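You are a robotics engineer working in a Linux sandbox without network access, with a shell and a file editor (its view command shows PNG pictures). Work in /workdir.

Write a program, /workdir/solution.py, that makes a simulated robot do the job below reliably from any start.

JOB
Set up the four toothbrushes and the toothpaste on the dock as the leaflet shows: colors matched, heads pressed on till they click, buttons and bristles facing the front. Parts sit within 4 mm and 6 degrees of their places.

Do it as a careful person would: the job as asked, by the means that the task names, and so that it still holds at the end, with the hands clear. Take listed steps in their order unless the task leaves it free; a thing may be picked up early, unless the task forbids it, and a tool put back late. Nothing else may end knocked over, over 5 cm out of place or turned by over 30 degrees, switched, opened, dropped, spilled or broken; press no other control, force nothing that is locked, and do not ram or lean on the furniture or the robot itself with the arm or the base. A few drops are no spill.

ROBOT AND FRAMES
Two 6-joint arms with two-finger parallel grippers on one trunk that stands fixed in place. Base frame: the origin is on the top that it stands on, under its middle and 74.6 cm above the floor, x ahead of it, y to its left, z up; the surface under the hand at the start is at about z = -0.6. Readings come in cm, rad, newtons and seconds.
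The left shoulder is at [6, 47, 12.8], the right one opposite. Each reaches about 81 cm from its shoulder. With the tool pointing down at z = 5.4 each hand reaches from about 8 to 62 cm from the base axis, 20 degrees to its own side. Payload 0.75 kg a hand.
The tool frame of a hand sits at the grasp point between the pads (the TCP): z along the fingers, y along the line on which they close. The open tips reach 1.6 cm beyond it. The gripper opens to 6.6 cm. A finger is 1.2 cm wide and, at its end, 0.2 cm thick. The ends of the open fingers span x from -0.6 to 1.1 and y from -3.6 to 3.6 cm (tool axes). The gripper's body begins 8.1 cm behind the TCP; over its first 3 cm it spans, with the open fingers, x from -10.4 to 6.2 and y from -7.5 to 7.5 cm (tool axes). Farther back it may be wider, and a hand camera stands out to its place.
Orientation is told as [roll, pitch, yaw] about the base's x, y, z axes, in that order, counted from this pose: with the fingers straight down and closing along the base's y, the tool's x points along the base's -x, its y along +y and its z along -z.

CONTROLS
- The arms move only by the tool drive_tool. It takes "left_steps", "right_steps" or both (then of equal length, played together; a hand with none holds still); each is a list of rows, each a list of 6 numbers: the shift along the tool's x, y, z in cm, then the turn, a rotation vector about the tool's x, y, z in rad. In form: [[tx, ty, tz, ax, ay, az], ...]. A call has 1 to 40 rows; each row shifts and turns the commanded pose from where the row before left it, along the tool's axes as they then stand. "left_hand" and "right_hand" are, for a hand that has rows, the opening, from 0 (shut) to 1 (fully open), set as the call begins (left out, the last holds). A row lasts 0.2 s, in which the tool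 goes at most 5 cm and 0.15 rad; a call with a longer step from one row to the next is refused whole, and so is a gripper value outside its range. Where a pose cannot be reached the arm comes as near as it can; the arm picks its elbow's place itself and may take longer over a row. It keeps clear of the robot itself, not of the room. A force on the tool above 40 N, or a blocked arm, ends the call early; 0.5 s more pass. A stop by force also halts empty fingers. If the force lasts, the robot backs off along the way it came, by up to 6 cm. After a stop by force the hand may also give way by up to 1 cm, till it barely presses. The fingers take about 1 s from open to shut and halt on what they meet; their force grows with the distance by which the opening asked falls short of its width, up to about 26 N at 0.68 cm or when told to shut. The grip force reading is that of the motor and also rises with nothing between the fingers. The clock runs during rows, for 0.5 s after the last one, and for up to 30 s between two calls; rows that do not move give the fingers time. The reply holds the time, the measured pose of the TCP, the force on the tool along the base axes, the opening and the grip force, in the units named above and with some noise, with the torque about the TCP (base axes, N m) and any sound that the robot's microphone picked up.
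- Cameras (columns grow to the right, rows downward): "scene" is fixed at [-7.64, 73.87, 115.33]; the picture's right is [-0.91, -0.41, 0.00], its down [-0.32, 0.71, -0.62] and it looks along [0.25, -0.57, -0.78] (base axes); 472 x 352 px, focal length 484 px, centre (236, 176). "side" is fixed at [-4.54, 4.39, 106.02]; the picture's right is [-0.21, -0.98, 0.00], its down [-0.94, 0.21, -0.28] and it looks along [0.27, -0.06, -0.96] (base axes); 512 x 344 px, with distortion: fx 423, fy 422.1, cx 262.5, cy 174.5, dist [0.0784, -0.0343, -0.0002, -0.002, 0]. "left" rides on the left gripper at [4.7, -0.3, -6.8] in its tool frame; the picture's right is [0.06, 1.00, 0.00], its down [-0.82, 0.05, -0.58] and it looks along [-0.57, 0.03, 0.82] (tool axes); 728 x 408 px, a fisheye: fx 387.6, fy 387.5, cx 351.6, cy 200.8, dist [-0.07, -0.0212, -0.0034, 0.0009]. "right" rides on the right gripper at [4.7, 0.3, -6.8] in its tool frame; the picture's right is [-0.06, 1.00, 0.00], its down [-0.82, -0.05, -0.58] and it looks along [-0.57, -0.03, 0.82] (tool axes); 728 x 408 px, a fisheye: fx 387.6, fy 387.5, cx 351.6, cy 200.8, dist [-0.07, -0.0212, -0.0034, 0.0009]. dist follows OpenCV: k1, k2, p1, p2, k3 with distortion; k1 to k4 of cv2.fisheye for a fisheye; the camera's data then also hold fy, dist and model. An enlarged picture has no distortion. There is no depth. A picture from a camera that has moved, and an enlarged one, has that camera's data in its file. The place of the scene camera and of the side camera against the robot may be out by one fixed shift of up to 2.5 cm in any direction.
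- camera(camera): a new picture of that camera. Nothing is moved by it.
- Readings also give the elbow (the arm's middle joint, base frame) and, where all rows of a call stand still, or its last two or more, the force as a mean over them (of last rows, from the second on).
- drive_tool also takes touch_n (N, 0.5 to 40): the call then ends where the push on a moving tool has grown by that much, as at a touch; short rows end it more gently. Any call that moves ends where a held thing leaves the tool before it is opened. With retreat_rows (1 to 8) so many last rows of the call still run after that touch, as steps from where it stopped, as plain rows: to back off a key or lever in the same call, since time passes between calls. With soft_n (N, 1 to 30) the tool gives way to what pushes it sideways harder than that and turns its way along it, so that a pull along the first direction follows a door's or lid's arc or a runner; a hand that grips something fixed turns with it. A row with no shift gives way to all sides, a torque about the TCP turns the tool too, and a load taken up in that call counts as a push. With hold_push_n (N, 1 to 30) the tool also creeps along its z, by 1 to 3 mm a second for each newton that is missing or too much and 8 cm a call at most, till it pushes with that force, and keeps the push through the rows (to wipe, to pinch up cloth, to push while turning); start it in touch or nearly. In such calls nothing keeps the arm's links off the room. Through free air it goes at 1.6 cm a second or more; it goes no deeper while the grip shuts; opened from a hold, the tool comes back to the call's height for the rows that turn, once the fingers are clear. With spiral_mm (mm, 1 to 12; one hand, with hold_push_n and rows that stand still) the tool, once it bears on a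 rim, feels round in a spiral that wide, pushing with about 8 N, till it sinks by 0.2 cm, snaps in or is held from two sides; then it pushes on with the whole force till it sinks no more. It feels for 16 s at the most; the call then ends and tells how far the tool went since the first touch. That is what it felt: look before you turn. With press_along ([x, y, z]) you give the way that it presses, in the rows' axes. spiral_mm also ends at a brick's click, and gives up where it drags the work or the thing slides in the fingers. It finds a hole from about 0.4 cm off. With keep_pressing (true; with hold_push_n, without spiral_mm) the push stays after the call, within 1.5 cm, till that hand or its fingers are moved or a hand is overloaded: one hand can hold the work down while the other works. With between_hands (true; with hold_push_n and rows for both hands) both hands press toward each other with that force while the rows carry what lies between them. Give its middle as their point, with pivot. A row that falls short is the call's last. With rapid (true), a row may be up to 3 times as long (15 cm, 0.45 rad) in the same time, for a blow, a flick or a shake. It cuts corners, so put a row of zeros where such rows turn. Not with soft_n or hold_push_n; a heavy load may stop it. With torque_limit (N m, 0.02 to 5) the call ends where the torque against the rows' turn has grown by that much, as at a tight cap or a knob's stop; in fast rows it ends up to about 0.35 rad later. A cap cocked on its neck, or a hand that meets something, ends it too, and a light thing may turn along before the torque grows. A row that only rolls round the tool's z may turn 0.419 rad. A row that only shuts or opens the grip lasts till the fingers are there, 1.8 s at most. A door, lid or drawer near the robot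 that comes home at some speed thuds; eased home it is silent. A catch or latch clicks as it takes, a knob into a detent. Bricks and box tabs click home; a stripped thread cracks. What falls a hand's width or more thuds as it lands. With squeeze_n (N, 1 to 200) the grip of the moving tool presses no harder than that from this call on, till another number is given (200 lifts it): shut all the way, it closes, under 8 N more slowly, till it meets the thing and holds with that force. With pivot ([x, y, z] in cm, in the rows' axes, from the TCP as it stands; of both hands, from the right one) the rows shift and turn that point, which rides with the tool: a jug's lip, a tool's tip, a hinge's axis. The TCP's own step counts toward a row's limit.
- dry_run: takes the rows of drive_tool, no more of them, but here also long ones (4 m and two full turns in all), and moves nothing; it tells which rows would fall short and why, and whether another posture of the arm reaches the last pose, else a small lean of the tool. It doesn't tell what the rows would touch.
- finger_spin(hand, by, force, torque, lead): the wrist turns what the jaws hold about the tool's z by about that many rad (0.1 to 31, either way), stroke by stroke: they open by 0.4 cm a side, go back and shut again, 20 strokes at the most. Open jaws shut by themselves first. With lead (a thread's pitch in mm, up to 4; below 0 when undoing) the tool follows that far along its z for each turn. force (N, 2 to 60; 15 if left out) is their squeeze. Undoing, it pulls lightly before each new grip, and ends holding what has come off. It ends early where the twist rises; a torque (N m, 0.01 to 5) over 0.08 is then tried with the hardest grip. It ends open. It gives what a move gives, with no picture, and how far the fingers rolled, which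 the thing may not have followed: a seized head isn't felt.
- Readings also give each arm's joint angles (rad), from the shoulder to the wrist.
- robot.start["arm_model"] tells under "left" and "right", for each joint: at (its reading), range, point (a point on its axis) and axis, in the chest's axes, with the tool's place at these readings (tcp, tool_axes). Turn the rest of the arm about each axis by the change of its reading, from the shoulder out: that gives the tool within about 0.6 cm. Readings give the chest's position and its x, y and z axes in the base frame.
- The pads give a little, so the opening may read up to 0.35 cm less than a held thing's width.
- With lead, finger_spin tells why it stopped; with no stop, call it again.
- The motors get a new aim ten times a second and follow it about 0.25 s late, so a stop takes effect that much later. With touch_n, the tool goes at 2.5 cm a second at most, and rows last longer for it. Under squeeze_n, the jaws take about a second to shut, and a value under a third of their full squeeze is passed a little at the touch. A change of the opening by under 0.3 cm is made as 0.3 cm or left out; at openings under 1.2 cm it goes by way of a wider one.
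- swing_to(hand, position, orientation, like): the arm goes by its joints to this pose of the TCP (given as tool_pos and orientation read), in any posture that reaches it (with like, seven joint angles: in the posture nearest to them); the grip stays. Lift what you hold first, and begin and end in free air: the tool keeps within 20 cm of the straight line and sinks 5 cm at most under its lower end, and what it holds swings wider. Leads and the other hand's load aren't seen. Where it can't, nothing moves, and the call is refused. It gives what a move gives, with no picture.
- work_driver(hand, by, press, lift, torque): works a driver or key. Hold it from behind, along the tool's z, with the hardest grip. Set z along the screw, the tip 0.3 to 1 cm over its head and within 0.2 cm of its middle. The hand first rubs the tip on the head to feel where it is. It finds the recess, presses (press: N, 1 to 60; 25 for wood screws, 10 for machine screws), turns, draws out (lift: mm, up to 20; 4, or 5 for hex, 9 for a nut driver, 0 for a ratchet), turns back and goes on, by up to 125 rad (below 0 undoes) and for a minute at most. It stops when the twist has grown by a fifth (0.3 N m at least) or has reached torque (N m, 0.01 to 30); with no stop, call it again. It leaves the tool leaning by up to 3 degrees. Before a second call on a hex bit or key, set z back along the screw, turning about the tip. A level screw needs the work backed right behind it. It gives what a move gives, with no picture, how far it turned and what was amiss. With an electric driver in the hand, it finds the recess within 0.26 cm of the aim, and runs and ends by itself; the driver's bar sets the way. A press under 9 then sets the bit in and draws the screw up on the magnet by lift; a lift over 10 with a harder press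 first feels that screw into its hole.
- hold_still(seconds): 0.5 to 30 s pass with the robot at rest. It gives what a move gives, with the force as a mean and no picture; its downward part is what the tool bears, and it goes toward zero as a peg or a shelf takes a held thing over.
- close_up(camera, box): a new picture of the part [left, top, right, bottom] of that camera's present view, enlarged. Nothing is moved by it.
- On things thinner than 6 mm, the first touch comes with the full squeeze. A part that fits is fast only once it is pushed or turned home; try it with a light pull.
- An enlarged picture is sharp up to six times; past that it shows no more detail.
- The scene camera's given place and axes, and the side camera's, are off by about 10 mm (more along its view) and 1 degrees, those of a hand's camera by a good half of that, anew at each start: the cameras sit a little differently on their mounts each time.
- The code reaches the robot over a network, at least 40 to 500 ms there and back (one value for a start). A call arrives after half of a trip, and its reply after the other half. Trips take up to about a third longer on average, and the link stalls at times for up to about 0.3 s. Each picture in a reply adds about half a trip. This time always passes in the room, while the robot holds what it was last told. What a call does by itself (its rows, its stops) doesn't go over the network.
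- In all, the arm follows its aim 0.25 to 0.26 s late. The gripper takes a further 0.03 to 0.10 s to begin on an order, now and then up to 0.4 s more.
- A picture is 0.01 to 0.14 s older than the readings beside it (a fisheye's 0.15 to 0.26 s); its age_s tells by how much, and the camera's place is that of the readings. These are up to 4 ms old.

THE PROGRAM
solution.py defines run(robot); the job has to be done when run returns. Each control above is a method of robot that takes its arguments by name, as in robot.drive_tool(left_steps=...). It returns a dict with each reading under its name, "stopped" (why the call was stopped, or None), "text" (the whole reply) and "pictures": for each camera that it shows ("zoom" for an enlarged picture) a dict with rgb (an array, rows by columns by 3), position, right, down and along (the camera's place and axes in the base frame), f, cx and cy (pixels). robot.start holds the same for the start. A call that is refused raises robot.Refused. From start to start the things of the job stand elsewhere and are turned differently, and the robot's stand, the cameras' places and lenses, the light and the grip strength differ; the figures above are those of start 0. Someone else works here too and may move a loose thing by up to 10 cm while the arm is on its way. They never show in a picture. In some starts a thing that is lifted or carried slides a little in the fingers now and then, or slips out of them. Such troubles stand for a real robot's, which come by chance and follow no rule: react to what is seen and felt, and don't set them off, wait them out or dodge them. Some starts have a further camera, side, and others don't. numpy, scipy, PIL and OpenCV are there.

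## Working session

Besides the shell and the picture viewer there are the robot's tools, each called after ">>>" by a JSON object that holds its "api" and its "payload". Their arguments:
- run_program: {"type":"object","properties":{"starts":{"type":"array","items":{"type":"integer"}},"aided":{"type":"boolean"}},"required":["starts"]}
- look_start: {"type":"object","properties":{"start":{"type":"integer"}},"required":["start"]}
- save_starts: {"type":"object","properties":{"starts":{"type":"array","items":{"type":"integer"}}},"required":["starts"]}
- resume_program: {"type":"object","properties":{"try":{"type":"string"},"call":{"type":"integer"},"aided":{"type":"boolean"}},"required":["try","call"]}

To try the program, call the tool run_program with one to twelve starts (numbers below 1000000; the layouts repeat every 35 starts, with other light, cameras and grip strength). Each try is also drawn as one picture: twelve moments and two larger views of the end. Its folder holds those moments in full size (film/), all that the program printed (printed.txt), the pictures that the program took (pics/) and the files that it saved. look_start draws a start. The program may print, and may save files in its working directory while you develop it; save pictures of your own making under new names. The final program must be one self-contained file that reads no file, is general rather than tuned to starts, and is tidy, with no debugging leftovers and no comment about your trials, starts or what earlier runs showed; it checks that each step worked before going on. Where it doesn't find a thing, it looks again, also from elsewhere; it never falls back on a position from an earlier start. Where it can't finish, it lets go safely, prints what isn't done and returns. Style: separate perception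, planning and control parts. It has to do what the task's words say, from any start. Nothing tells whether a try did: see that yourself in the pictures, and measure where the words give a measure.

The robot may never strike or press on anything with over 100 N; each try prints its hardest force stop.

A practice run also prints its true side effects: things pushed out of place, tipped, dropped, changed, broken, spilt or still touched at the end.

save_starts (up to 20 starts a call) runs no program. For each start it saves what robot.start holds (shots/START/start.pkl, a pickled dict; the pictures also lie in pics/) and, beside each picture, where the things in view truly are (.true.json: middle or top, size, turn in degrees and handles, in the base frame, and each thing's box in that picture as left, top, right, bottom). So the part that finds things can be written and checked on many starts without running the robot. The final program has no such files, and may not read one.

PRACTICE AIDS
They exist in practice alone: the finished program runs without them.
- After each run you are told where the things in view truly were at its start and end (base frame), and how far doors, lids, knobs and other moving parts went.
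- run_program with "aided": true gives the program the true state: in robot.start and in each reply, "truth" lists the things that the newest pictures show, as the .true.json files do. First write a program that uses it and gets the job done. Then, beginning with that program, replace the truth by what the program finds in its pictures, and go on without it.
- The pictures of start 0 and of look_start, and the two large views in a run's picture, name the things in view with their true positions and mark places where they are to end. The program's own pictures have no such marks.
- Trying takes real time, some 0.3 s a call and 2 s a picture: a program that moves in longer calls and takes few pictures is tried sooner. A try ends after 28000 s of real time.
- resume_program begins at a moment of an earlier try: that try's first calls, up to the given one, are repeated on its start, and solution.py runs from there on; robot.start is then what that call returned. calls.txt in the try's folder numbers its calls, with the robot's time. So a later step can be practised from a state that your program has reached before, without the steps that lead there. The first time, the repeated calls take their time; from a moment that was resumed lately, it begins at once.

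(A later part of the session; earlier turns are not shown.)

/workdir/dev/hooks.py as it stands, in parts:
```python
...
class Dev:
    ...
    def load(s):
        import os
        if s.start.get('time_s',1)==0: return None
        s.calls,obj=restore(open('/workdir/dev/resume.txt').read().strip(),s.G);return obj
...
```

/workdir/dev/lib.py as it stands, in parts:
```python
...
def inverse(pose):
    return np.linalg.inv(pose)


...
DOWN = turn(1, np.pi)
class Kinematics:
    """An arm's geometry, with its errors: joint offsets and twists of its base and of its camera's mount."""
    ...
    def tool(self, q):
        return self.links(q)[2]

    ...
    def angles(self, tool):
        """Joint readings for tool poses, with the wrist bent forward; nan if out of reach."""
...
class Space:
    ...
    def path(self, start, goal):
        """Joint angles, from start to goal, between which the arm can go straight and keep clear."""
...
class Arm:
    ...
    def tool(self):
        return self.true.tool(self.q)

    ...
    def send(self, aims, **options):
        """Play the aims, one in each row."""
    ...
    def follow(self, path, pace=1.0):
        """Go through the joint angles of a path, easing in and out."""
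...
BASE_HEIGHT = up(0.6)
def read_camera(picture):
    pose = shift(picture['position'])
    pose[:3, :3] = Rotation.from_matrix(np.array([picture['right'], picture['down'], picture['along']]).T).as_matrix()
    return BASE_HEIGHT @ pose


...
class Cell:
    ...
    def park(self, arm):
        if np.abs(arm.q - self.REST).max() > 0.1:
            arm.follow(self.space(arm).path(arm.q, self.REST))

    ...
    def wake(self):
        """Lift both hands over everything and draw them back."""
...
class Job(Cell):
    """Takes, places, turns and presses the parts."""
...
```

```bash
cd /workdir; cat src/50_paths.py src/55_grasps.py; cat dev/e_fr.py dev/t2.py dev/e_step.py dev/hooks.py dev/build.py
```

```text
# ======================================================================================
# Planning
# ======================================================================================

class Space:
    """The room that one arm has among the solids, its hand and load being covered by the given balls."""

    FAR = 3.0
    JOINT_REACH = np.array([45, 45, 35, 25, 25, 22])
    # Points of the hand (x, y, z), and how far the robot keeps each of them from the arm's foot.
    SHY = np.array([[0.2, 3.9, -3.4, 14.5], [0.2, -3.9, -3.4, 14.5], [-2, 0, 1.8, 12.7],
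                    [-1.8, 2.3, -13.9, 18.6], [-1.8, -2.3, -13.9, 18.6]])

    def __init__(self, kinematics, solids, balls, floor):
        self.kinematics, self.balls, self.floor = kinematics, balls, floor
        self.solids = [(shape, inverse(pose)) for shape, pose in solids]

    def clearances(self, q):
        """Middles of the balls that cover the arm, and the free distance round each, for joint angles (n x 6)."""
        elbow, wrist, tool = self.kinematics.links(q)
        shoulder, elbow, wrist = self.kinematics.base[:3, 3], elbow[:, None, :3, 3], wrist[:, None, :3, 3]
        shares = np.array([[0], [0.18], [0.36], [0.54], [0.72]])
        links = np.hstack([elbow + shares[:-1] * (shoulder - elbow), elbow + shares[1:] * (wrist - elbow)])
        hand = apply(tool, self.balls[:, :3])
        middles, radii = np.hstack([hand, links]), np.r_[self.balls[:, 3], np.full(links.shape[1], 3.5)]
        free = np.hstack([hand[..., 2] - self.floor, links[..., 2]])
        for shape, back in self.solids:
            free = np.minimum(free, shape.distance(middles @ back[:3, :3].T + back[:3, 3], self.FAR + 4))
        squares = (hand * hand).sum(2)[:, :, None] + (links * links).sum(2)[:, None] - 2 * hand @ links.swapaxes(1, 2)
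        free[:, :hand.shape[1]] = np.minimum(free[:, :hand.shape[1]], np.sqrt(np.abs(squares.min(2))) - 3.5
                                             + 9 * (self.balls[:, 2] < -13))
        shy = apply(tool, self.SHY[:, :3])
        from_foot = np.hypot(norm((shy - shoulder)[..., :2]), np.maximum(shy[..., 2] - 4, 0)) - self.SHY[:, 3]
        return np.hstack([middles, shy]), np.minimum(np.hstack([free - radii, from_foot]), self.FAR)

    def room(self, q):
        """The least free distance for each row of joint angles; -1 where they are out of range."""
        result = np.full(len(q), -1.0)
        usable = in_range(q)
        if usable.any():
            result[usable] = self.clearances(q[usable])[1].min(1)
        return result

    def length(self, first, last):
        return norm((last - first) * self.JOINT_REACH)

    def waypoints(self, q, count):
        """Random postures near q that are lifted or drawn back from it."""
        tool = self.kinematics.tool(q)
        size = RANDOM.uniform(2, 22, (count, 1))
        away = np.array([0, 0, 1]) - RANDOM.uniform(0, 0.9, (count, 1)) * tool[:3, 2] + RANDOM.normal(0, 0.2, (count, 3))
        tucked = q + size / 22 * (np.r_[q[0], -0.5, 1.2, q[3:]] - q + RANDOM.normal(0, 0.2, (count, 6)))
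        return np.vstack([self.kinematics.angles(shift(size * unit(away)) @ tool), tucked])

    def path(self, start, goal):
        """Joint angles, from start to goal, between which the arm can go straight and keep clear."""
        end_middles, end_free = self.clearances(np.array([start, goal]))

        def clear(q, margin):
            middles, free = self.clearances(q)
            needed = end_free[:, None] - 0.1 + 0.06 * margin * (norm(middles - end_middles[:, None]) - 0.5)
            return (free >= np.minimum(needed.min(0), margin)).all(1)

        for count, margin in ((8, 2.8), (20, 2.4), (40, 1.6), (50, 0.9)):
            nodes = np.vstack([self.waypoints(q, count) for q in (start, goal, (start + goal) / 2)])
            nodes = nodes[in_range(nodes)]
            nodes = np.vstack([start, goal, nodes[clear(nodes, margin)]])
            lengths = self.length(nodes[:, None], nodes) + 6
            checked = np.zeros(lengths.shape, bool)
            for _ in range(8 * count):
                before = dijkstra(lengths, indices=1, return_predecessors=True)[1]
                if before[0] < 0:
                    break
                route = [0]
                while route[-1] != 1:
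                    route.append(before[route[-1]])
                for a, b in zip(route, route[1:]):
                    if not checked[a, b] and not clear(np.linspace(nodes[a], nodes[b], int(lengths[a, b])), margin).all():
                        lengths[a, b] = lengths[b, a] = np.inf
                        break
                    checked[a, b] = True
                else:
                    return nodes[route]
        raise Setback('no clear path')


def in_range(q):
    """Whether the joints are within their ranges, with the wrist well ahead of the arm's own axis."""
    reach = UPPER_ARM[0] * np.cos(q[..., 1]) + UPPER_ARM[2] * np.sin(q[..., 1]) + FOREARM * np.sin(q[..., 1] + q[..., 2])
    return ((q > JOINT_LOW) & (q < JOINT_HIGH)).all(-1) & (reach > 7)


def vantages(space, targets, distances, elevations):
    """Random postures with room round the arm, from which its camera looks roughly at one of the targets."""
    found, count = np.zeros((0, 6)), 1500
    for stretch in (1, 1, 1.2, 1.5):
        camera = (shift(RANDOM.choice(targets, count)) @ turn(2, RANDOM.uniform(-np.pi, np.pi, count))
                  @ turn(0, np.pi / 2 + RANDOM.uniform(*elevations, count) * DEG) @ turn(2, RANDOM.normal(0, 0.45, count))
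                  @ shift(on_axis(-stretch * RANDOM.uniform(*distances, count)))
                  @ turn(0, RANDOM.normal(-0.12, 0.15, count)) @ turn(1, RANDOM.normal(0, 0.2, count)))
        q = space.kinematics.angles(camera @ inverse(space.kinematics.mount))
        found = np.vstack([found, q[space.room(q) > 2]])
        if len(found) > 150 / stretch ** 4:
            break
    return found


def stand_offs(space, q):
    """Random postures near q, with room round the arm, that keep a load nearly as upright."""
    count = 900
    moves = shift(RANDOM.normal([0, 0, 1], [10, 10, 3], (count, 3)) * RANDOM.uniform(0.3, 1.1, (count, 1)))
    q = space.kinematics.angles(moves @ space.kinematics.tool(q) @ turn(1, RANDOM.uniform(-0.15, 0.15, count)))
    return q[space.room(q) > 1.5]


def sharpness(points, eye):
    """How well a camera makes out things at these points, from 0 to 1."""
    return np.minimum(1, 40 / norm(points - eye)) ** 3


def cheapest(costs):
    """The index of the least cost."""
    if not np.isfinite(costs).any():
        raise Setback('no posture serves')
    return np.unravel_index(np.argmin(costs), costs.shape)
BACK_OFF = np.array([2.6, 0, -6.5])


class Handling:
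    """How a kind of part is handled.

    A hold is (height on the part, pitch of the fingers toward its foot in degrees, cost), with the camera on the
    side of the foot or, if `flipped`, of the top.  The fingers come with `opening` and meet the part at about `width`.
    `rise` is how far the part slides onto its seat.  At the height `gate` it has to be lined up within `play`,
    and `aside` toward the front.  It is let go `lift` over the seat."""

    def __init__(self, holds, flipped, opening, width, rise, gate=None, play=0.08, squeeze=200, aside=0.0, lift=0.0):
        heights, pitches, self.costs = np.array(holds + flipped, float).T
        flips = np.pi * (np.arange(len(heights)) >= len(holds))
        self.grasps = shift(on_axis(heights)) @ turn(1, (90 + pitches) * DEG) @ turn(2, flips) @ shift(-PINCH)
        self.usual = (flips == 0) & (pitches > 10)
        self.opening, self.width, self.squeeze = opening, width, squeeze
        self.rise, self.gate, self.play, self.aside, self.lift = rise, gate or rise, play, aside, lift


HANDLING = {
    HANDLE: Handling([(6, 25, 0.8), (6, 40, 0.3), (6.2, 52, 0), (10.7, 65, 0.4), (10.7, 78, 0.4)],
                     [(6, 20, 2)], opening=5.2, width=2.8, rise=2.78),
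    RING: Handling([(1.05, 30, 0.6), (1.1, 45, 0.2), (1.12, 60, 0), (1.1, 75, 0), (1, 90, 0)], [],
                   opening=4.2, width=2.5, rise=2.83, gate=0.61, play=0.06),
    HEAD: Handling([(2.5, 15, 0.4), (2.5, 30, 0.3), (3.4, 22, 0.6), (4.2, 22, 0.9), (3, 0, 2), (3.4, -20, 2),
                    (3.4, 45, 0.1), (3.4, 60, 0), (3.4, 75, 0)],
                   [(2.6, 20, 0.4), (3.4, 10, 0.3), (3.4, 28, 0.4), (4.2, 20, 0.4), (3.4, -15, 2)],
                   opening=2.3, width=0.9, rise=2.13, play=0.04, lift=1.35),
    COVER: Handling([(4.5, 25, 0.3), (5, 40, 0.1), (5.5, 55, 0), (6.5, 70, 0.1)], [(4.5, 10, 2)],
                    opening=4.8, width=2.5, rise=7.6, squeeze=8, aside=0.15),
    PASTE: Handling([(6, 25, 0.8), (6, 40, 0.3), (7, 52, 0), (10.5, 65, 0.3), (11, 78, 0.3)], [(6, 10, 2)],
                    opening=5.8, width=3.5, rise=2.78)}


def efforts(space, tools, rise):
    """How awkward it is to reach the tool poses, to back off from them and to rise from them; inf if impossible."""
    poses = np.stack([tools @ shift(BACK_OFF), tools @ shift(BACK_OFF / 2), tools, up(rise) @ tools], -3)
    q = space.kinematics.angles(poses)
    usable = in_range(q).all(-1) & (np.abs(np.diff(q, axis=-2)).max((-1, -2), initial=0) < 0.9)
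    result = np.full(usable.shape, np.inf)
    if usable.any():
        q = q[usable].reshape(-1, 6)
        free = space.clearances(q)[1] + 0.15
        free[:, :len(space.balls)] /= np.clip(0.37 - 0.12 * space.balls[:, 2], 0.2, 1)  # the fingertips need least room
        leeway, slack = free.min(1), np.minimum(q - JOINT_LOW, JOINT_HIGH - q).min(1)
        cost = np.where((leeway > 0.25) & (slack > 0.02), 0.5 / np.maximum(leeway, 0.25) ** 2 + 0.05 / slack, np.inf)
        result[usable] = cost.reshape(-1, 4).max(1)
    return result


def whim(part, shape):
    """Random costs that grow with a part's setbacks, so that a failed way is not taken again and again."""
    return RANDOM.uniform(0, 0.05 + 0.5 * min(part.setbacks, 4), shape)


class Route:
    """The cheapest ways to bring a part to its goal: directly, or by standing it down to take it anew.

    `stations` are the poses where it may stand, the goal first; at each it may have any of the TURNS."""

    STOPOVER, DETOUR = 3.0, 10.0

    def __init__(self, shape, spaces, stations):
        self.handling, self.spaces = HANDLING[shape], spaces
        self.poses = stations[:, None] @ TURNS
        tools = self.poses[:, :, None] @ self.handling.grasps
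        effort = np.stack([efforts(space, tools, self.handling.rise + 1.5) for space in spaces.values()], -1)
        count = len(TURNS)
        # By station, turn of the part, turn of the grasp on the part, hold and arm.
        effort = effort[:, (np.arange(count)[:, None] + np.arange(count)) % count] + self.handling.costs[:, None] / 2
        left_to_turn = np.abs(wrap(np.arange(count) * 2 * np.pi / count)) * (shape in FRONTS)
        self.from_station = np.full(self.poses.shape[:2], np.inf)
        self.from_station[0] = 1.5 * (left_to_turn > 0) + 0.8 * left_to_turn
        for _ in range(3):
            self.from_hand = (effort + self.from_station[..., None, None, None]).min((0, 1))
            self.from_station[1:] = self.STOPOVER + (effort[1:] + self.from_hand).min((2, 3, 4))

    def grasps(self, pose, ground):
        """Tool poses for the part in a pose, resting at the given height, and the route's cost by each with each arm."""
        lies = tilt_of(pose) > 1
        roll = wrap(np.arctan2(pose[2, 1], pose[2, 0]) * len(TURNS)) / len(TURNS) * lies
        # The closing fingers line up a part that lies a little askew between them.
        skews = np.array([0, -10, 10, -20, 20] if lies else [0]) * DEG
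        tools = pose @ turn(2, roll) @ TURNS[:, None] @ self.handling.grasps
        pinches = shift(apply(tools, PINCH[None])[..., 0, :])
        tools = pinches @ turn(2, skews[:, None, None]) @ inverse(pinches) @ tools
        tips = apply(tools, finger_hulls(0)[0])[..., 2].min(-1)
        tools[..., 2, 3] += np.maximum(ground + 0.1 - tips, 0)
        level = np.abs(tools[..., 2, 1]) < (0.06 if lies else 0.3)
        cost = np.full(level.shape + (len(self.spaces),), np.inf)
        cost[level] = np.stack([efforts(space, tools[level], 3.5) for space in self.spaces.values()], -1)
        cost += np.minimum(self.from_hand, self.DETOUR) + self.handling.costs[:, None] / 2
        return tools, cost + 25 * skews[:, None, None, None] ** 2

    def pick(self, part, ground):
        """The cost, the arm and the tool pose of the best grasp."""
        tools, cost = self.grasps(part.pose, ground)
        best = cheapest(cost + whim(part, cost.shape))
        return cost[best], list(self.spaces)[best[3]], tools[best[:3]]

    def place(self, side, in_hand, stance):
        """Whether the best place for the part that an arm holds is its goal, and the part's pose there.

        A part that cannot be stood up from this grasp is laid down in its former stance, but handier."""
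        space = self.spaces[side]
        cost = self.from_station + efforts(space, self.poses @ inverse(in_hand), self.handling.rise + 1.5)
        if cost.min() < self.DETOUR + self.STOPOVER:
            best = cheapest(cost)
            return best[0] == 0, self.poses[best]
        poses = self.poses[1:, ::4] @ stance
        cost = efforts(space, up(0.2) @ poses @ inverse(in_hand), 2)
        usable = np.isfinite(cost)
        cost[usable] += [min(self.grasps(pose, 0)[1].min(), 99) for pose in poses[usable]]
        return False, poses[cheapest(cost)]


def plan_twist(spaces, part, angle):
    """The arm and tool pose with which to turn a standing part by an angle, and how much of it this grasp can do."""
    handling = HANDLING[part.shape]
    tools = part.pose @ TURNS[:, None] @ handling.grasps[handling.usual]
    effort = np.stack([efforts(space, tools, -handling.lift) for space in spaces.values()], -1)
    effort += handling.costs[handling.usual, None]
    step = 2 * np.pi / len(TURNS)
    strokes = np.minimum(np.arange(1, abs(angle) // step + 2) * step, abs(angle))
    worst = np.maximum.accumulate([np.roll(effort, -index * int(np.sign(angle)), 0) for index in range(len(strokes) + 1)])
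    rest = abs(angle) - strokes
    best = cheapest(worst[1:] + (1.5 * (rest > 0) + 2 * rest)[:, None, None, None] + whim(part, effort.shape))
    return list(spaces)[best[3]], tools[best[1:3]], np.sign(angle) * strokes[best[0]]


def centred(in_hand):
    """A part's pose in the hand once the closing fingers have brought its axis into their middle plane."""
    in_hand = shift(-PINCH) @ in_hand
    axis = in_hand[:3, 2]
    in_hand = from_twist(np.r_[0, 0, 0, np.cross(axis, unit(axis * [1, 0, 1]))]) @ in_hand
    in_hand[1, 3] = 0
    return shift(PINCH) @ in_hand


def free_spots(scene, count):
    """Poses on the table, in front of the robot and apart from each other, that have the most room round them."""
    places = np.pad(grid((13, -30), (42, 31), 2), ((0, 0), (0, 1)))
    room = np.min([shape.distance(apply(inverse(pose), places + [0, 0, 0.5]), 9) for shape, pose in scene.solids()], 0)
    worth = np.where(room > 3.5, room - 0.15 * np.abs(places[:, 1]), -np.inf)
    spots = []
    while len(spots) < count and np.isfinite(worth).any():
        place = places[np.argmax(worth)]
        spots.append(shift(place))
        worth[norm(places - place) < 9] = -np.inf
    return spots
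def experiment(robot):
    import pickle
    c=Job(robot);c.wake();out=[]
    for arm in c.arms.values(): c.park(arm)
    arm=c.arms['right'];K=arm.nominal
    ease=lambda n:(1-np.linspace(0,1,n+1)[1:])[:,None]**2
    lin=lambda n:(1-np.linspace(0,1,n+1)[1:])[:,None]
    for pi,q0 in enumerate((np.array([0.9,0.3,1.0,0.5,1.0,-0.8]),np.array([0.6,-0.15,1.7,0.1,1.1,0.3]))):
      arm.follow(np.array([arm.q,q0]));T0=K.tool(q0);u=K.angles(up(1)@T0)-q0;sg=np.where(u>=0,1,-1)
      half=arm.lead(q0,1)-arm.lead(q0,0)
      hold=lambda d:np.array([d/2,d,d,d])
      big=u+sg*(2*half+.015)
      S={'up1':np.vstack([hold(u),u*ease(4)]),'up3':np.vstack([hold(3*u),3*u*ease(6)]),'up3lin':np.vstack([hold(3*u),3*u*lin(6)]),
         'all4':np.vstack([hold(big),big*lin(4)]),'all12':np.vstack([hold(big),big*lin(12)]),'all1':np.vstack([hold(big),big*lin(1)]),
         'dith1':np.outer([1,-.85,.7,-.6,.5,-.4,.3,-.2,.1,0],2*half+.008),'dith2':np.outer(np.repeat([1,-.8,.6,-.45,.3,-.15,0],2),2*half+.008),
         'roll':np.vstack([hold(u),u*ease(4),np.outer([1,-1,1,-1,1,-1,.5,0],[0,0,0,0,0,.04])])}
      for name,seq in S.items():
        for i in range(11):
            T=shift(RANDOM.normal(0,.1,3)*[1,1,0])@T0;q=K.angles(T)
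            arm.send(arm.shorten(q+arm.lead(q,0)+np.vstack([seq,np.zeros((1,6))])))
            out.append((pi,name,arm.q-q,(K.tool(arm.q)-T)[:3,3]))
    pickle.dump(out,open('fr.pkl','wb'))
import pickle,numpy as np,sys
np.set_printoptions(linewidth=200,formatter={'float':lambda v:'%5.1f'%v})
D=pickle.load(open('/workdir/runs/%s/fr.pkl'%sys.argv[1],'rb'))
for k in dict.fromkeys(d[:2] for d in D):
    E=[d for d in D if d[:2]==k][1:];Q=np.array([d[2] for d in E])*1e3;X=np.array([d[3] for d in E])*10
    print(k[0],'%-7s'%k[1],Q.mean(0)[:5],'sd',Q.std(0)[:5],'mm',X.std(0))
exec(open('/workdir/dev/e_find.py').read())
def experiment(robot):
    c=setup(robot)
    n=int(open('/workdir/dev/steps.txt').read())
    for step in c.scene.steps[:n]: c.do_step(step)
"""development hooks: logging and saving of views"""
import sys,pickle,time,traceback,numpy as np,cv2
np.set_printoptions(precision=3,suppress=True,linewidth=200)
class Dev:
    def __init__(s,robot,G):
        s.f=open('log.txt','a');s.G=G;s.n=0;s.setbacks=0;s.limit=eval(open('/workdir/dev/limit.txt').read());s.odd=None;s.t=0;s.truth=robot.start.get('truth');s.calls=0;s.robot=robot;s.start=robot.start;s.Refused=robot.Refused
        G['LOG']=s.log;G['SHOW']=s.show;G['DEV']=s
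    def __getattr__(s,name):
        def call(**k):
            s.calls+=1;r=getattr(s.robot,name)(**k);s.t=r.get('time_s',s.t);s.truth=r.get('truth',s.truth);s.last=r
            odd=[l for l in r['text'].split('\n') if l.strip() and not l.startswith(('time_s','left_','right_','chest ','right joints','left joints'))]
            if odd and odd!=getattr(s,'odd',None) and name!='close_up' or 'ound' in r['text'] and name=='close_up' and 'round' not in r['text']: s.log('ODD',name,odd)
            if s.t>s.limit[0] or s.setbacks>s.limit[1]: s.limit=(9e9,9e9);raise SystemError('dev limit')
            return r
        return call
    def log(s,*a):
        s.setbacks+=a[0]=='SETBACK'
        print('%4d %6.1f %5.0f'%(s.calls,s.t,time.process_time()),*[round(float(x),3) if isinstance(x,(float,np.floating)) else x for x in a],file=s.f,flush=True)
    def show(s,tag,view,*pairs):
        same=getattr(s,'shown',None) is view if 'shown' in vars(s) else False
        im=s.im=s.im if same else view.rgb[...,::-1].copy();s.shown=view
        for (shape,pose),col in zip(pairs,[(0,255,0),(0,0,255),(255,255,0),(0,255,255)]*9):
            if pose is None: continue
            e,_=s.G['visible_edges'](view,shape,pose,())
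            for u in view.project(s.G['apply'](pose,e[:,:3])): cv2.circle(im,tuple(int(a) for a in np.round(u*8)),10,col,-1,cv2.LINE_AA,3)
        cv2.drawContours(im,cv2.findContours(view.free,cv2.RETR_LIST,cv2.CHAIN_APPROX_SIMPLE)[0],-1,(255,0,255),1)
        cv2.imwrite('v%04d_%s.jpg'%(s.calls,tag.replace(' ','_')),im)
        pickle.dump((s.pack(view),[(a.name,b) for a,b in pairs],s.truth),open('v%04d.pkl'%s.calls,'wb'))
    def pack(s,v): return dict(rgb=cv2.imencode('.png',v.rgb)[1],free=cv2.imencode('.png',v.free)[1],f=v.f,centre=v.centre,pose=v.pose,q=getattr(v,'q',None),side=getattr(v,'side',None),white=v.white)
    def save(s,obj,tag=''):
        """checkpoint: pickle with shapes, robot and classes by name"""
        G=s.G;names={id(v):k for k,v in G.items() if isinstance(v,G['Shape']) or (isinstance(v,type) and v.__module__==G['Shape'].__module__)}
        class P(pickle.Pickler):
            def persistent_id(p,o):
                if o is s: return 'DEV'
                if id(o) in names: return names[id(o)]
                if isinstance(o,np.ndarray) and o.dtype==np.uint8 and o.size>1e5: return ('im',cv2.imencode('.jpg' if o.ndim==3 else '.png',o,[cv2.IMWRITE_JPEG_QUALITY,98] if o.ndim==3 else [])[1].tobytes())
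        with open('cp%04d.pkl'%s.calls,'wb') as f: P(f).dump((s.calls,obj))
        s.log('CHECKPOINT',tag)
    def load(s):
        import os
        if s.start.get('time_s',1)==0: return None
        s.calls,obj=restore(open('/workdir/dev/resume.txt').read().strip(),s.G);return obj
def restore(path,G):
    class U(pickle.Unpickler):
        def persistent_load(u,k): return G.get(k) if isinstance(k,str) else cv2.imdecode(np.frombuffer(k[1],np.uint8),-1)
    return U(open(path,'rb')).load()
def compare(s,thing,pose):
    """truth minus estimate, for aided runs"""
    G=s.G
    if not s.truth or vars(s).get('W') is None: return ''
    key={'head':'brush head','cover':'head cover'}.get(thing.shape.name,thing.shape.name)
    m=(pose@G['up'](thing.shape.height/2))[:3,3];T=[(G['apply'](s.W,np.array([t['centre']]))[0]-m,t) for t in s.truth if key in t['name']]
    T=[a for a in T if G['norm'](a[0])<2]
    if not T: return ''
    d,t=T[0];return '| T %s tilt %s'%(d.round(2),t['tilt'])+(' dyaw %.1f'%np.degrees(G['wrap'](np.radians(t['yaw'])+G['yaw_of'](s.W)-G['yaw_of'](pose))) if t['tilt']<10 and key in('brush head','handle','dock') else '')
Dev.compare=compare
import glob,sys,re
src='\n\n'.join(open(f).read() for f in sorted(glob.glob('/workdir/src/*.py')))
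open('/workdir/dev/lib.py','w').write(src+'\nLOG=lambda *a:None\nSHOW=lambda *a:None\n')
if 'final' in sys.argv: open('/workdir/solution.py','w').write(re.sub(r'(?m)^ *(LOG|SHOW)\(.*\n','',src))
elif len(sys.argv)>1:
    open('/workdir/solution.py','w').write(src.replace('def run(robot)','def run_job(robot)')+'\n\n'+open('/workdir/dev/'+sys.argv[1]+'.py').read()+'''
def run(robot):
    import sys,traceback;sys.path.insert(0,'/workdir/dev');import hooks
    dev=hooks.Dev(robot,globals())
    try: experiment(dev)
    except Exception: LOG(traceback.format_exc());print(traceback.format_exc()[-300:])
''')
```

```bash
cd /workdir; python3 - <<'E'
import pickle,numpy as np
np.set_printoptions(linewidth=200,formatter={'float':lambda v:'%6.1f'%v})
D=pickle.load(open('runs/029_start31/fr.pkl','rb'))
for i,d in enumerate(D):
    if d[0]==0 and d[1] in('all4','all12','all1','up3'): print(d[1],d[2]*1e3,d[3]*10)
E
ls runs/029_start31; sed -n 50,53p runs/029_start31/calls.txt | cut -c1-700
```

```text
up3 [  -0.6   18.2  -16.9   -0.5    8.1    1.4] [   2.4    3.0   -4.4]
up3 [  -1.1   19.3  -17.4   -3.1    5.5    3.4] [   3.5    3.0   -4.7]
up3 [  -1.0   17.0  -13.1   -2.6    3.6    2.5] [   3.1    2.7   -4.9]
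up3 [   1.8   16.3  -12.1   -4.8    4.9    4.6] [   1.7    3.1   -5.2]
up3 [   0.8   15.2   -9.8   -0.4    3.7   -0.1] [   1.6    3.0   -5.1]
up3 [   1.5   18.5  -12.8   -3.3    4.4    3.0] [   2.1    3.6   -6.0]
up3 [  -1.4   20.2  -16.8   -3.2    6.9    3.3] [   3.5    3.0   -5.6]
up3 [  -0.4   19.2  -16.5   -1.0    6.1    1.3] [   2.7    3.3   -4.9]
up3 [  -1.0   16.9  -11.1   -3.6    3.8    2.8] [   3.2    2.5   -5.8]
up3 [   1.1   17.8  -14.0   -3.6    5.6    2.0] [   2.1    3.3   -5.2]
up3 [   0.3   18.6  -14.9   -3.1    6.0    1.3] [   2.5    3.2   -5.3]
all4 [  -0.6   24.9  -25.7    2.0   11.1   -3.1] [   2.8    4.4   -4.7]
all4 [   1.4   17.9  -13.6    1.2    3.7    0.4] [   1.6    3.9   -4.9]
all4 [  -0.6   17.8  -13.1    2.2    7.2   -0.2] [   2.0    3.0   -5.4]
all4 [   1.1   20.1  -18.0   -0.8    8.8    2.0] [   1.7    3.7   -5.1]
all4 [  -0.1   18.1  -16.0    1.0    8.1   -0.5] [   1.9    3.2   -4.6]
all4 [   0.8   20.1  -16.2    2.5    7.6   -1.6] [   1.6    3.9   -5.5]
all4 [  -0.2   19.7  -17.5   -0.5   10.5    1.9] [   2.1    3.2   -5.3]
all4 [  -0.2   22.9  -18.3    2.6    6.4   -3.0] [   2.7    4.4   -6.0]
all4 [  -0.9   22.8  -23.2   -0.0   12.5   -0.5] [   2.7    3.6   -4.9]
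all4 [  -0.8   20.3  -20.9    0.7   11.3    1.5] [   2.3    3.3   -4.2]
all4 [  -0.5   21.1  -20.0   -1.5   10.1    1.1] [   2.7    3.4   -5.0]
all12 [  -1.5   28.5  -33.1    0.6   15.5   -4.6] [   3.6    4.5   -4.3]
all12 [  -1.4   24.0  -26.1    0.7   14.5   -1.6] [   2.8    3.7   -4.5]
all12 [  -4.1   26.0  -30.5    0.7   15.4    2.3] [   4.5    3.2   -3.9]
all12 [  -3.5   29.7  -34.3    1.8   18.9    0.5] [   4.2    4.0   -4.9]
all12 [  -8.2   30.9  -41.2    6.3   23.1   -0.1] [   5.8    3.0   -2.8]
all12 [  -7.9   31.8  -40.1    7.4   21.0   -3.6] [   5.9    3.5   -3.4]
all12 [  -5.8   29.0  -41.8   -1.3   21.9    4.0] [   5.4    2.9   -1.9]
all12 [  -6.3   33.5  -46.9    1.4   25.6    4.3] [   5.7    3.6   -2.6]
all12 [  -8.2   35.8  -54.4   -5.0   34.4    5.0] [   6.8    2.4   -2.4]
all12 [ -12.3   41.8  -62.9    7.0   41.1    1.4] [   7.5    2.9   -2.2]
all12 [ -11.4   39.1  -58.5    4.2   33.2    0.8] [   8.0    3.0   -1.6]
all1 [ -11.5   42.4  -60.8    2.4   35.1    2.1] [   8.5    3.3   -3.1]
all1 [ -12.2   35.9  -51.9    5.3   32.0   -0.2] [   7.7    2.2   -2.4]
all1 [  -9.3   35.1  -51.1    1.4   29.7    4.6] [   7.0    2.8   -2.2]
all1 [  -9.6   32.6  -49.3    1.4   28.6    3.8] [   6.8    2.3   -1.4]
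all1 [  -9.4   37.3  -57.0    2.0   32.5    4.8] [   7.0    3.2   -1.3]
all1 [ -11.1   39.3  -60.2    4.7   37.1    5.9] [   7.3    2.9   -1.5]
all1 [ -10.5   37.5  -55.5   -0.6   32.0    7.2] [   8.0    2.5   -2.3]
all1 [  -9.5   33.7  -50.0   -0.9   30.1    7.3] [   7.0    2.2   -2.2]
all1 [  -8.2   39.1  -58.9   -3.8   31.6   10.4] [   7.6    3.5   -1.9]
all1 [ -11.4   39.9  -61.8   -1.7   37.2    6.5] [   8.4    2.4   -1.8]
all1 [  -9.6   42.2  -68.1   -4.3   40.3   11.8] [   7.9    3.0   -1.1]
calls.txt
film
film.png
fr.pkl
log.txt
pics
printed.txt
solution.py
50 134.0 s drive_tool
51 136.6 s drive_tool
52 139.2 s drive_tool
53 141.8 s drive_tool
```

```bash
cd /workdir; cat > dev/e_fr2.py <<'E'
def experiment(robot):
    import pickle
    c=Job(robot);c.wake();out=[]
    for arm in c.arms.values(): c.park(arm)
    arm=c.arms['right'];K=arm.nominal
    def rec(tag,pic=False):
        r=arm.reply;cam=None
        if pic: cam=K.angles(read_camera(robot.close_up(camera='right',box=[300,150,400,250])['pictures']['zoom'])@inverse(K.mount))
        out.append((tag,arm.aim.copy(),arm.q.copy(),np.delete(r['right_joint angles'],2),r['right_elbow'],r['right_tool_pos'],r['right_orientation'],cam,r['time_s']))
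    q0=np.array([0.6,-0.15,1.7,0.1,1.1,0.3])
    arm.follow(np.array([arm.q,q0]))
    for i in range(4): arm.send(arm.aim[None]);rec('still',True)
    for j,step,n in ((0,.001,14),(1,.003,16),(2,.002,14),(4,.002,8)):
        for sg in (1,-1):
            for i in range(n):
                arm.send((arm.aim+np.eye(6)[j]*step*sg)[None]);rec('j%d%+d'%(j,sg),j==0)
    pickle.dump((out,K.base,K.mount),open('fr.pkl','wb'))
E
python3 dev/build.py e_fr2
```

```text
(no output)
```

>>> {"api": "run_program", "payload": {"starts": [31]}}

```text
start 31: the program ran to its end; ended at 138 s after 149 calls; force stops 0; side effects: none; picture: runs/030_start31/film.png
truly, at the start (base frame, cm): charging dock middle [34.0, 15.8, 1.7], turned -78.0 degrees; toothbrush handle middle [18.0, 27.0, 7.1], turned -81.0 degrees; marker ring middle [37.7, -21.5, 1.3], turned -64.0 degrees; head cover middle [48.8, -4.7, 3.8], turned -126.0 degrees; toothbrush handle middle [25.3, 35.7, 7.1], turned -104.0 degrees; marker ring middle [32.9, -11.6, 1.3], turned -64.0 degrees; head cover middle [43.7, 8.5, 3.8], turned -82.0 degrees; toothbrush handle middle [30.7, 46.6, 7.1], turned -108.0 degrees; marker ring middle [40.1, -26.4, 1.3], turned -64.0 degrees; head cover middle [26.1, 1.2, 3.8], turned 55.0 degrees; toothbrush handle middle [41.0, 27.9, 7.1], turned -88.0 degrees; marker ring middle [35.3, -16.5, 1.3], turned -64.0 degrees; head cover middle [50.4, 1.7, 3.8], turned -88.0 degrees; toothpaste dispenser middle [9.8, 13.8, 6.7], turned -117.0 degrees; brush head middle [27.7, -12.7, 1.0], turned 113.0 degrees; brush head middle [35.2, -28.8, 4.2], turned -64.0 degrees
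truly, at the end (base frame, cm): charging dock middle [34.0, 15.8, 1.7], turned -78.0 degrees; toothbrush handle middle [18.0, 27.0, 7.1], turned -81.0 degrees; marker ring middle [37.7, -21.5, 1.3], turned -64.0 degrees; head cover middle [48.8, -4.7, 3.8], turned -126.0 degrees; toothbrush handle middle [25.3, 35.7, 7.1], turned -104.0 degrees; marker ring middle [32.9, -11.6, 1.3], turned -64.0 degrees; head cover middle [43.7, 8.5, 3.8], turned -82.0 degrees; toothbrush handle middle [30.7, 46.6, 7.1], turned -108.0 degrees; marker ring middle [40.1, -26.4, 1.3], turned -64.0 degrees; head cover middle [26.1, 1.2, 3.8], turned 55.0 degrees; toothbrush handle middle [41.0, 27.9, 7.1], turned -88.0 degrees; marker ring middle [35.3, -16.5, 1.3], turned -64.0 degrees; head cover middle [50.4, 1.7, 3.8], turned -88.0 degrees; toothpaste dispenser middle [9.8, 13.8, 6.7], turned -117.0 degrees; brush head middle [27.7, -12.7, 1.0], turned 113.0 degrees; brush head middle [35.2, -28.8, 4.2], turned -64.0 degrees
```

```bash
cd /workdir; python3 - <<'E'
import pickle,numpy as np
np.set_printoptions(linewidth=200,formatter={'float':lambda v:'%5.1f'%v})
D,_,_=pickle.load(open('runs/030_start31/fr.pkl','rb'))
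a0=D[0][1]
for d in D[:32]:
    print(d[0],'%5.1f'%((d[1]-a0)[0]*1e3),(d[2]-a0)*1e3,(d[3]-a0)*1e3,'' if d[7] is None else (d[7]-a0)*1e3)
print(D[0][3:7])
E
```

```text
still   0.0 [ -2.8   3.5   5.6  -4.1   3.4  -1.6] [ -2.6   3.7   4.6  -3.1   5.8  -4.7] [ -2.1   5.1   3.3  -3.3   6.2  -2.5]
still   0.0 [ -2.8   3.5   5.6  -4.1   3.4  -1.6] [ -2.6   3.7   4.6  -3.1   5.8  -4.7] [ -2.1   5.1   3.3  -3.3   6.2  -2.5]
still   0.0 [ -2.8   3.5   5.6  -4.1   3.4  -1.6] [ -2.6   3.7   4.6  -3.1   5.8  -4.7] [ -2.1   5.1   3.3  -3.3   6.2  -2.5]
still   0.0 [ -2.8   3.5   5.6  -4.1   3.4  -1.6] [ -2.6   3.7   4.6  -3.1   5.8  -4.7] [ -2.1   5.1   3.3  -3.3   6.2  -2.5]
j0+1   1.0 [  0.1   4.1   4.7  -5.0   5.2   2.0] [ -0.6   3.7   4.6  -3.1   5.8  -0.7] [  0.1   4.4   4.5  -3.0   5.7   0.4]
j0+1   2.0 [  0.1   4.1   4.7  -5.0   5.2   2.0] [ -0.6   3.7   4.6  -3.1   5.8  -0.7] [  0.1   4.4   4.9  -3.0   5.4   0.3]
j0+1   3.0 [  3.1   3.9   6.2  -4.4   3.0   4.2] [  2.4   3.7   4.6  -3.1   5.8   2.3] [  2.7   5.2   3.5  -2.8   5.8   3.4]
j0+1   4.0 [  3.1   3.9   6.2  -4.4   3.0   4.2] [  2.4   3.7   4.6  -3.1   5.8   2.3] [  2.7   5.2   3.5  -2.9   5.8   3.4]
j0+1   5.0 [  3.1   3.9   6.2  -4.4   3.0   4.2] [  2.4   3.7   4.6  -3.1   5.8   2.3] [  2.7   5.2   3.5  -2.9   5.8   3.4]
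j0+1   6.0 [  5.3   3.9   8.3  -1.2   0.6   0.9] [  6.4   3.7   6.6  -3.1   1.8   1.3] [  6.4   4.5   6.7  -1.6   2.2   2.4]
j0+1   7.0 [  6.0   4.0   8.5  -1.5   0.2   1.7] [  6.4   3.7   6.6  -1.1   1.8   1.3] [  6.4   4.5   6.7  -1.6   2.2   2.3]
j0+1   8.0 [  6.0   4.0   8.5  -1.5   0.2   1.7] [  6.4   3.7   6.6  -1.1   1.8   1.3] [  6.4   4.5   7.0  -1.6   1.9   2.3]
j0+1   9.0 [  6.2   3.4  10.4  -0.5  -1.0  -0.5] [  6.4   3.7   8.6  -1.1   1.8   1.3] [  6.9   4.7   7.7  -1.5   2.1   2.1]
j0+1  10.0 [  6.2   3.4  10.4  -0.5  -1.0  -0.5] [  6.4   3.7   8.6  -1.1   1.8   1.3] [  6.9   4.7   7.7  -1.5   2.1   2.1]
j0+1  11.0 [  6.2   3.4  10.4  -0.5  -1.0  -0.5] [  6.4   3.7   8.6  -1.1   1.8   1.3] [  6.9   4.7   7.7  -1.5   2.1   2.1]
j0+1  12.0 [ 10.9   4.1  11.7  -0.5   0.5   2.8] [ 11.4   3.7  11.6  -1.1   1.8   2.3] [ 12.1   5.1   9.9  -2.1   1.4   4.9]
j0+1  13.0 [ 13.0   4.4  10.3  -1.7   1.3   5.2] [ 13.4   3.7  11.6  -3.1   1.8   6.3] [ 13.6   5.4   9.0  -2.4   2.3   7.3]
j0+1  14.0 [ 12.7   4.2  10.5  -1.5   1.3   4.9] [ 13.4   3.7  11.6  -3.1   1.8   6.3] [ 13.6   5.4   9.0  -2.4   2.3   7.3]
j0-1  13.0 [ 13.0   4.4  10.3  -1.7   1.3   5.2] [ 13.4   3.7  11.6  -3.1   1.8   6.3] [ 13.6   5.4   9.0  -2.4   2.3   7.3]
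j0-1  12.0 [ 13.0   4.4  10.3  -1.7   1.3   5.2] [ 13.4   3.7  11.6  -3.1   1.8   6.3] [ 13.6   5.4   9.0  -2.4   2.3   7.3]
j0-1  11.0 [ 13.0   4.4  10.3  -1.7   1.3   5.2] [ 13.4   3.7  11.6  -3.1   1.8   6.3] [ 13.6   5.4   9.0  -2.4   2.3   7.3]
j0-1  10.0 [ 13.0   4.4  10.3  -1.7   1.3   5.2] [ 13.4   3.7  11.6  -3.1   1.8   6.3] [ 13.6   5.4   9.0  -2.4   2.3   7.3]
j0-1   9.0 [ 13.0   4.4  10.3  -1.7   1.3   5.2] [ 13.4   3.7  11.6  -3.1   1.8   6.3] [ 13.6   5.4   9.0  -2.4   2.3   7.3]
j0-1   8.0 [ 12.7   4.5  10.2  -1.0   1.5   3.8] [ 13.4   3.7  11.6  -3.1   1.8   4.3] [ 13.5   5.3   9.3  -2.3   2.2   5.5]
j0-1   7.0 [ 12.5   4.7  10.0  -0.9   1.5   3.6] [ 13.4   3.7  11.6  -3.1   1.8   4.3] [ 13.5   5.3   9.3  -2.3   2.2   5.5]
j0-1   6.0 [ 10.2   5.0   9.7  -1.9   2.3   2.0] [ 11.4   3.7  11.6  -3.1   1.8   1.3] [ 11.0   5.5  10.3  -1.7   1.0   2.4]
j0-1   5.0 [  7.0   3.7  12.6  -0.7  -0.8  -2.0] [  7.4   3.7  11.6  -1.1   1.8  -2.7] [  8.4   4.7  10.6  -0.6   1.5  -0.3]
j0-1   4.0 [  7.0   3.7  12.6  -0.7  -0.8  -2.0] [  7.4   3.7  11.6  -1.1   1.8  -2.7] [  8.4   4.7  10.6  -0.6   1.5  -0.3]
j0-1   3.0 [  4.9   5.7   9.8  -0.6   1.3   1.1] [  4.4   3.7  11.6   0.9   1.8  -0.7] [  4.7   5.2   9.7   1.5   1.6   0.3]
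j0-1   2.0 [  4.4   5.5  10.0  -1.4   1.1   2.7] [  4.4   3.7  11.6   0.9   1.8  -0.7] [  3.8   5.2   9.6   1.5   1.5   0.3]
j0-1   1.0 [  4.2   5.8   9.7  -1.3   1.1   2.5] [  4.4   3.7  11.6   0.9   1.8  -0.7] [  3.8   5.2   9.6   1.5   1.5   0.3]
j0-1   0.0 [  4.2   5.8   9.7  -1.3   1.1   2.5] [  4.4   3.7  11.6   0.9   1.8  -0.7] [  3.8   5.2   9.6   1.5   1.5   0.3]
(array([  0.6,  -0.1,   1.7,   0.1,   1.1,   0.3]), [7.19, -46.22, 43.41], [38.77, -22.63, 26.25], [0.258, -0.43, 0.216])
```

```bash
cd /workdir; python3 - <<'E'
import pickle,numpy as np,sys
sys.path.insert(0,'dev');from lib import *
np.set_printoptions(linewidth=200,formatter={'float':lambda v:'%5.1f'%v})
D,B,M=pickle.load(open('runs/030_start31/fr.pkl','rb'));K=Kinematics(B[:3,3],M)
a0=D[0][1]
for d in D[32::2]:
    print(d[0],'%5.1f'%((d[1]-a0).sum()*1e3),(d[3]-a0)*1e3,(K.tool(d[1])-K.tool(a0))[:3,3]*10,(K.tool(d[2])-K.tool(a0))[:3,3]*10)
E
```

```text
j1+1   3.0 [  2.4   3.7  11.6   0.9   1.8  -0.7] [  0.3   0.2  -1.2] [ -1.9   0.2  -6.2]
j1+1   9.0 [ -0.6   8.7  11.6   2.9   3.8  -4.7] [  1.0   0.7  -3.7] [ -1.1  -0.3  -8.2]
j1+1  15.0 [ -0.6  11.7  11.6   2.9   3.8  -4.7] [  1.7   1.1  -6.2] [ -0.6   0.1  -9.7]
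j1+1  21.0 [  0.4  22.7  11.6   2.9   1.8  -4.7] [  2.3   1.6  -8.6] [  0.6   1.0 -13.9]
j1+1  27.0 [  0.4  25.7  11.6   2.9   1.8  -4.7] [  3.0   2.0 -11.1] [  1.2   1.4 -15.4]
j1+1  33.0 [  0.4  31.7  11.6   2.9  -0.2  -4.7] [  3.6   2.5 -13.6] [  1.8   1.7 -17.3]
j1+1  39.0 [  0.4  41.7  13.6   2.9  -1.2  -4.7] [  4.2   2.9 -16.1] [  2.7   2.3 -22.7]
j1+1  45.0 [  0.4  43.7  13.6   2.9  -1.2  -4.7] [  4.8   3.3 -18.6] [  3.0   2.5 -23.0]
j1-1  45.0 [  0.4  46.7  13.6   2.9  -1.2  -4.7] [  4.8   3.3 -18.6] [  3.2   2.7 -24.3]
j1-1  39.0 [  0.4  46.7  13.6   2.9   3.8  -2.7] [  4.2   2.9 -16.1] [  2.2   2.1 -24.9]
j1-1  33.0 [  0.4  46.7  13.6  -1.1   1.8  -0.7] [  3.6   2.5 -13.6] [  2.8   1.9 -24.8]
j1-1  27.0 [  0.4  46.7  11.6   0.9   5.8  -0.7] [  3.0   2.0 -11.1] [  2.4   2.2 -24.4]
j1-1  21.0 [  0.4  41.7  11.6   0.9   5.8  -0.7] [  2.3   1.6  -8.6] [  2.1   1.7 -22.1]
j1-1  15.0 [  0.4  39.7  11.6  -1.1   5.8  -0.7] [  1.7   1.1  -6.2] [  2.2   1.3 -21.0]
j1-1   9.0 [  0.4  32.7  11.6  -4.1   3.8   1.3] [  1.0   0.7  -3.7] [  1.8   0.7 -18.3]
j1-1   3.0 [  0.4  27.7  11.6  -1.1   3.8   1.3] [  0.3   0.2  -1.2] [  1.2   0.6 -16.2]
j2+1   2.0 [  0.4  20.7  11.6  -1.1   6.8   1.3] [ -0.3  -0.2  -0.8] [  0.0   0.2 -13.8]
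j2+1   6.0 [  0.4  20.7  11.6   0.9   6.8  -0.7] [ -0.8  -0.6  -2.4] [ -0.1  -0.0 -13.2]
j2+1  10.0 [  0.4  18.7  15.6   0.9   1.8  -0.7] [ -1.4  -1.0  -3.9] [ -0.4  -0.1 -14.1]
j2+1  14.0 [  0.4  18.7  20.6  -3.1   1.8   1.3] [ -2.0  -1.3  -5.5] [ -0.3  -1.0 -16.0]
j2+1  18.0 [  0.4  18.7  22.6  -3.1  -0.2   1.3] [ -2.5  -1.7  -7.1] [ -0.7  -1.0 -17.0]
j2+1  22.0 [  0.4  18.7  27.6  -1.1  -0.2   1.3] [ -3.1  -2.1  -8.7] [ -1.8  -1.2 -18.3]
j2+1  26.0 [  0.4  17.7  29.6  -1.1   5.8   1.3] [ -3.7  -2.5 -10.2] [ -2.8  -2.0 -19.1]
j2-1  26.0 [  0.4  17.7  29.6  -1.1   5.8   1.3] [ -3.7  -2.5 -10.2] [ -2.8  -2.0 -19.1]
j2-1  22.0 [  0.4  17.7  29.6   0.9   6.8   1.3] [ -3.1  -2.1  -8.7] [ -3.5  -1.8 -19.0]
j2-1  18.0 [  0.4  17.7  27.6   0.9   6.8  -0.7] [ -2.5  -1.7  -7.1] [ -3.2  -1.7 -18.8]
j2-1  14.0 [  0.4  17.7  24.6   2.9   6.8  -0.7] [ -2.0  -1.3  -5.5] [ -2.7  -1.3 -17.6]
j2-1  10.0 [  0.4  17.7  22.6  -3.1   6.8   1.3] [ -1.4  -1.0  -3.9] [ -2.1  -1.8 -17.1]
j2-1   6.0 [  0.4  17.7  18.6   0.9   6.8   1.3] [ -0.8  -0.6  -2.4] [ -1.8  -1.3 -15.4]
j2-1   2.0 [  0.4  17.7  15.6  -3.1   6.8   1.3] [ -0.3  -0.2  -0.8] [ -1.0  -1.2 -14.1]
j4+1   2.0 [  0.4  17.7   8.6   0.9   8.8   1.3] [ -0.3  -0.2  -0.2] [ -0.3  -0.0 -11.5]
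j4+1   6.0 [  0.4  17.7   8.6   0.9   8.8   1.3] [ -0.9  -0.5  -0.6] [ -0.4  -0.0 -11.2]
j4+1  10.0 [  0.4  17.7   8.6   2.9   8.8   1.3] [ -1.5  -0.9  -0.9] [ -0.8  -0.0 -11.1]
j4+1  14.0 [  0.4  17.7   8.6  -4.1  13.8   1.3] [ -2.1  -1.3  -1.3] [ -0.9  -1.4 -11.6]
j4-1  14.0 [  0.4  17.7   8.6  -3.1  13.8   1.3] [ -2.1  -1.3  -1.3] [ -0.9  -1.5 -11.6]
j4-1  10.0 [  0.4  17.7   8.6  -3.1  13.8   2.3] [ -1.5  -0.9  -0.9] [ -1.0  -1.4 -11.6]
j4-1   6.0 [  0.4  17.7   8.6   0.9  10.8   1.3] [ -0.9  -0.5  -0.6] [ -0.6  -0.3 -11.3]
j4-1   2.0 [  0.4  17.7   8.6   0.9  10.8   1.3] [ -0.3  -0.2  -0.2] [ -0.6  -0.3 -11.3]
```

```bash
cd /workdir; cat > dev/e_fr2.py <<'E'
def experiment(robot):
    import pickle
    c=Job(robot);c.wake();out=[]
    for arm in c.arms.values(): c.park(arm)
    arm=c.arms['right'];K=arm.nominal
    def go(tag,rows):
        r=robot.drive_tool(right_steps=np.array(rows,float).tolist())
        cam=inverse(BASE_HEIGHT)@read_camera(robot.close_up(camera='right',box=[300,150,400,250])['pictures']['zoom'])@inverse(K.mount)@DOWN
        out.append((tag,np.r_[r['right_tool_pos'],r['right_orientation']],np.r_[cam[:3,3],Rotation.from_matrix(cam[:3,:3]).as_euler('xyz')]))
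    arm.follow(np.array([arm.q,[0.6,-0.15,1.7,0.1,1.1,0.3]]))
    E=np.eye(6);Z=np.zeros(6)
    def home(): robot.swing_to(hand='right',position=[38,-23,26],orientation=[0,-0.5,0],like=[0.6,-0.15,0,1.7,0.1,1.1,0.3])
    v=np.array([0,0.4,-1,0,0,0]);hop=[2*v,v,Z,Z,-v,-v,-v/2,-v/2,Z]
    home();go('zero',hop)
    for i in range(5): go('shift',[E[0]*.1044]*20+[-E[0]*2.088]+hop)
    home();go('zero',hop)
    for i in range(5): go('turn',[E[1]*.00544]*20+[-E[1]*.1088]+hop)
    home();go('zero',hop)
    for i in range(24): go('y',[E[1-1]*0+np.array([0,.01,0,0,0,0])]+hop)
    home();go('zero',hop)
    for i in range(24): go('pitch',[E[4]*.001]+hop)
    home();go('zero',hop)
    for i in range(5): go('turn',[E[4]*.00544]*20+[-E[4]*.1088]+hop)
    pickle.dump(out,open('fr.pkl','wb'))
E
python3 dev/build.py e_fr2
```

```text
(no output)
```

>>> {"api": "run_program", "payload": {"starts": [31]}}

```text
start 31: the program ran to its end; ended at 301 s after 150 calls; force stops 0; side effects: none; picture: runs/031_start31/film.png
truly, at the start (base frame, cm): charging dock middle [34.0, 15.8, 1.7], turned -78.0 degrees; toothbrush handle middle [18.0, 27.0, 7.1], turned -81.0 degrees; marker ring middle [37.7, -21.5, 1.3], turned -64.0 degrees; head cover middle [48.8, -4.7, 3.8], turned -126.0 degrees; toothbrush handle middle [25.3, 35.7, 7.1], turned -104.0 degrees; marker ring middle [32.9, -11.6, 1.3], turned -64.0 degrees; head cover middle [43.7, 8.5, 3.8], turned -82.0 degrees; toothbrush handle middle [30.7, 46.6, 7.1], turned -108.0 degrees; marker ring middle [40.1, -26.4, 1.3], turned -64.0 degrees; head cover middle [26.1, 1.2, 3.8], turned 55.0 degrees; toothbrush handle middle [41.0, 27.9, 7.1], turned -88.0 degrees; marker ring middle [35.3, -16.5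, 1.3], turned -64.0 degrees; head cover middle [50.4, 1.7, 3.8], turned -88.0 degrees; toothpaste dispenser middle [9.8, 13.8, 6.7], turned -117.0 degrees; brush head middle [27.7, -12.7, 1.0], turned 113.0 degrees; brush head middle [35.2, -28.8, 4.2], turned -64.0 degrees
truly, at the end (base frame, cm): charging dock middle [34.0, 15.8, 1.7], turned -78.0 degrees; toothbrush handle middle [18.0, 27.0, 7.1], turned -81.0 degrees; marker ring middle [37.7, -21.5, 1.3], turned -64.0 degrees; head cover middle [48.8, -4.7, 3.8], turned -126.0 degrees; toothbrush handle middle [25.3, 35.7, 7.1], turned -104.0 degrees; marker ring middle [32.9, -11.6, 1.3], turned -64.0 degrees; head cover middle [43.7, 8.5, 3.8], turned -82.0 degrees; toothbrush handle middle [30.7, 46.6, 7.1], turned -108.0 degrees; marker ring middle [40.1, -26.4, 1.3], turned -64.0 degrees; head cover middle [26.1, 1.2, 3.8], turned 55.0 degrees; toothbrush handle middle [41.0, 27.9, 7.1], turned -88.0 degrees; marker ring middle [35.3, -16.5, 1.3], turned -64.0 degrees; head cover middle [50.4, 1.7, 3.8], turned -88.0 degrees; toothpaste dispenser middle [9.8, 13.8, 6.7], turned -117.0 degrees; brush head middle [27.7, -12.7, 1.0], turned 113.0 degrees; brush head middle [35.2, -28.8, 4.2], turned -64.0 degrees
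```

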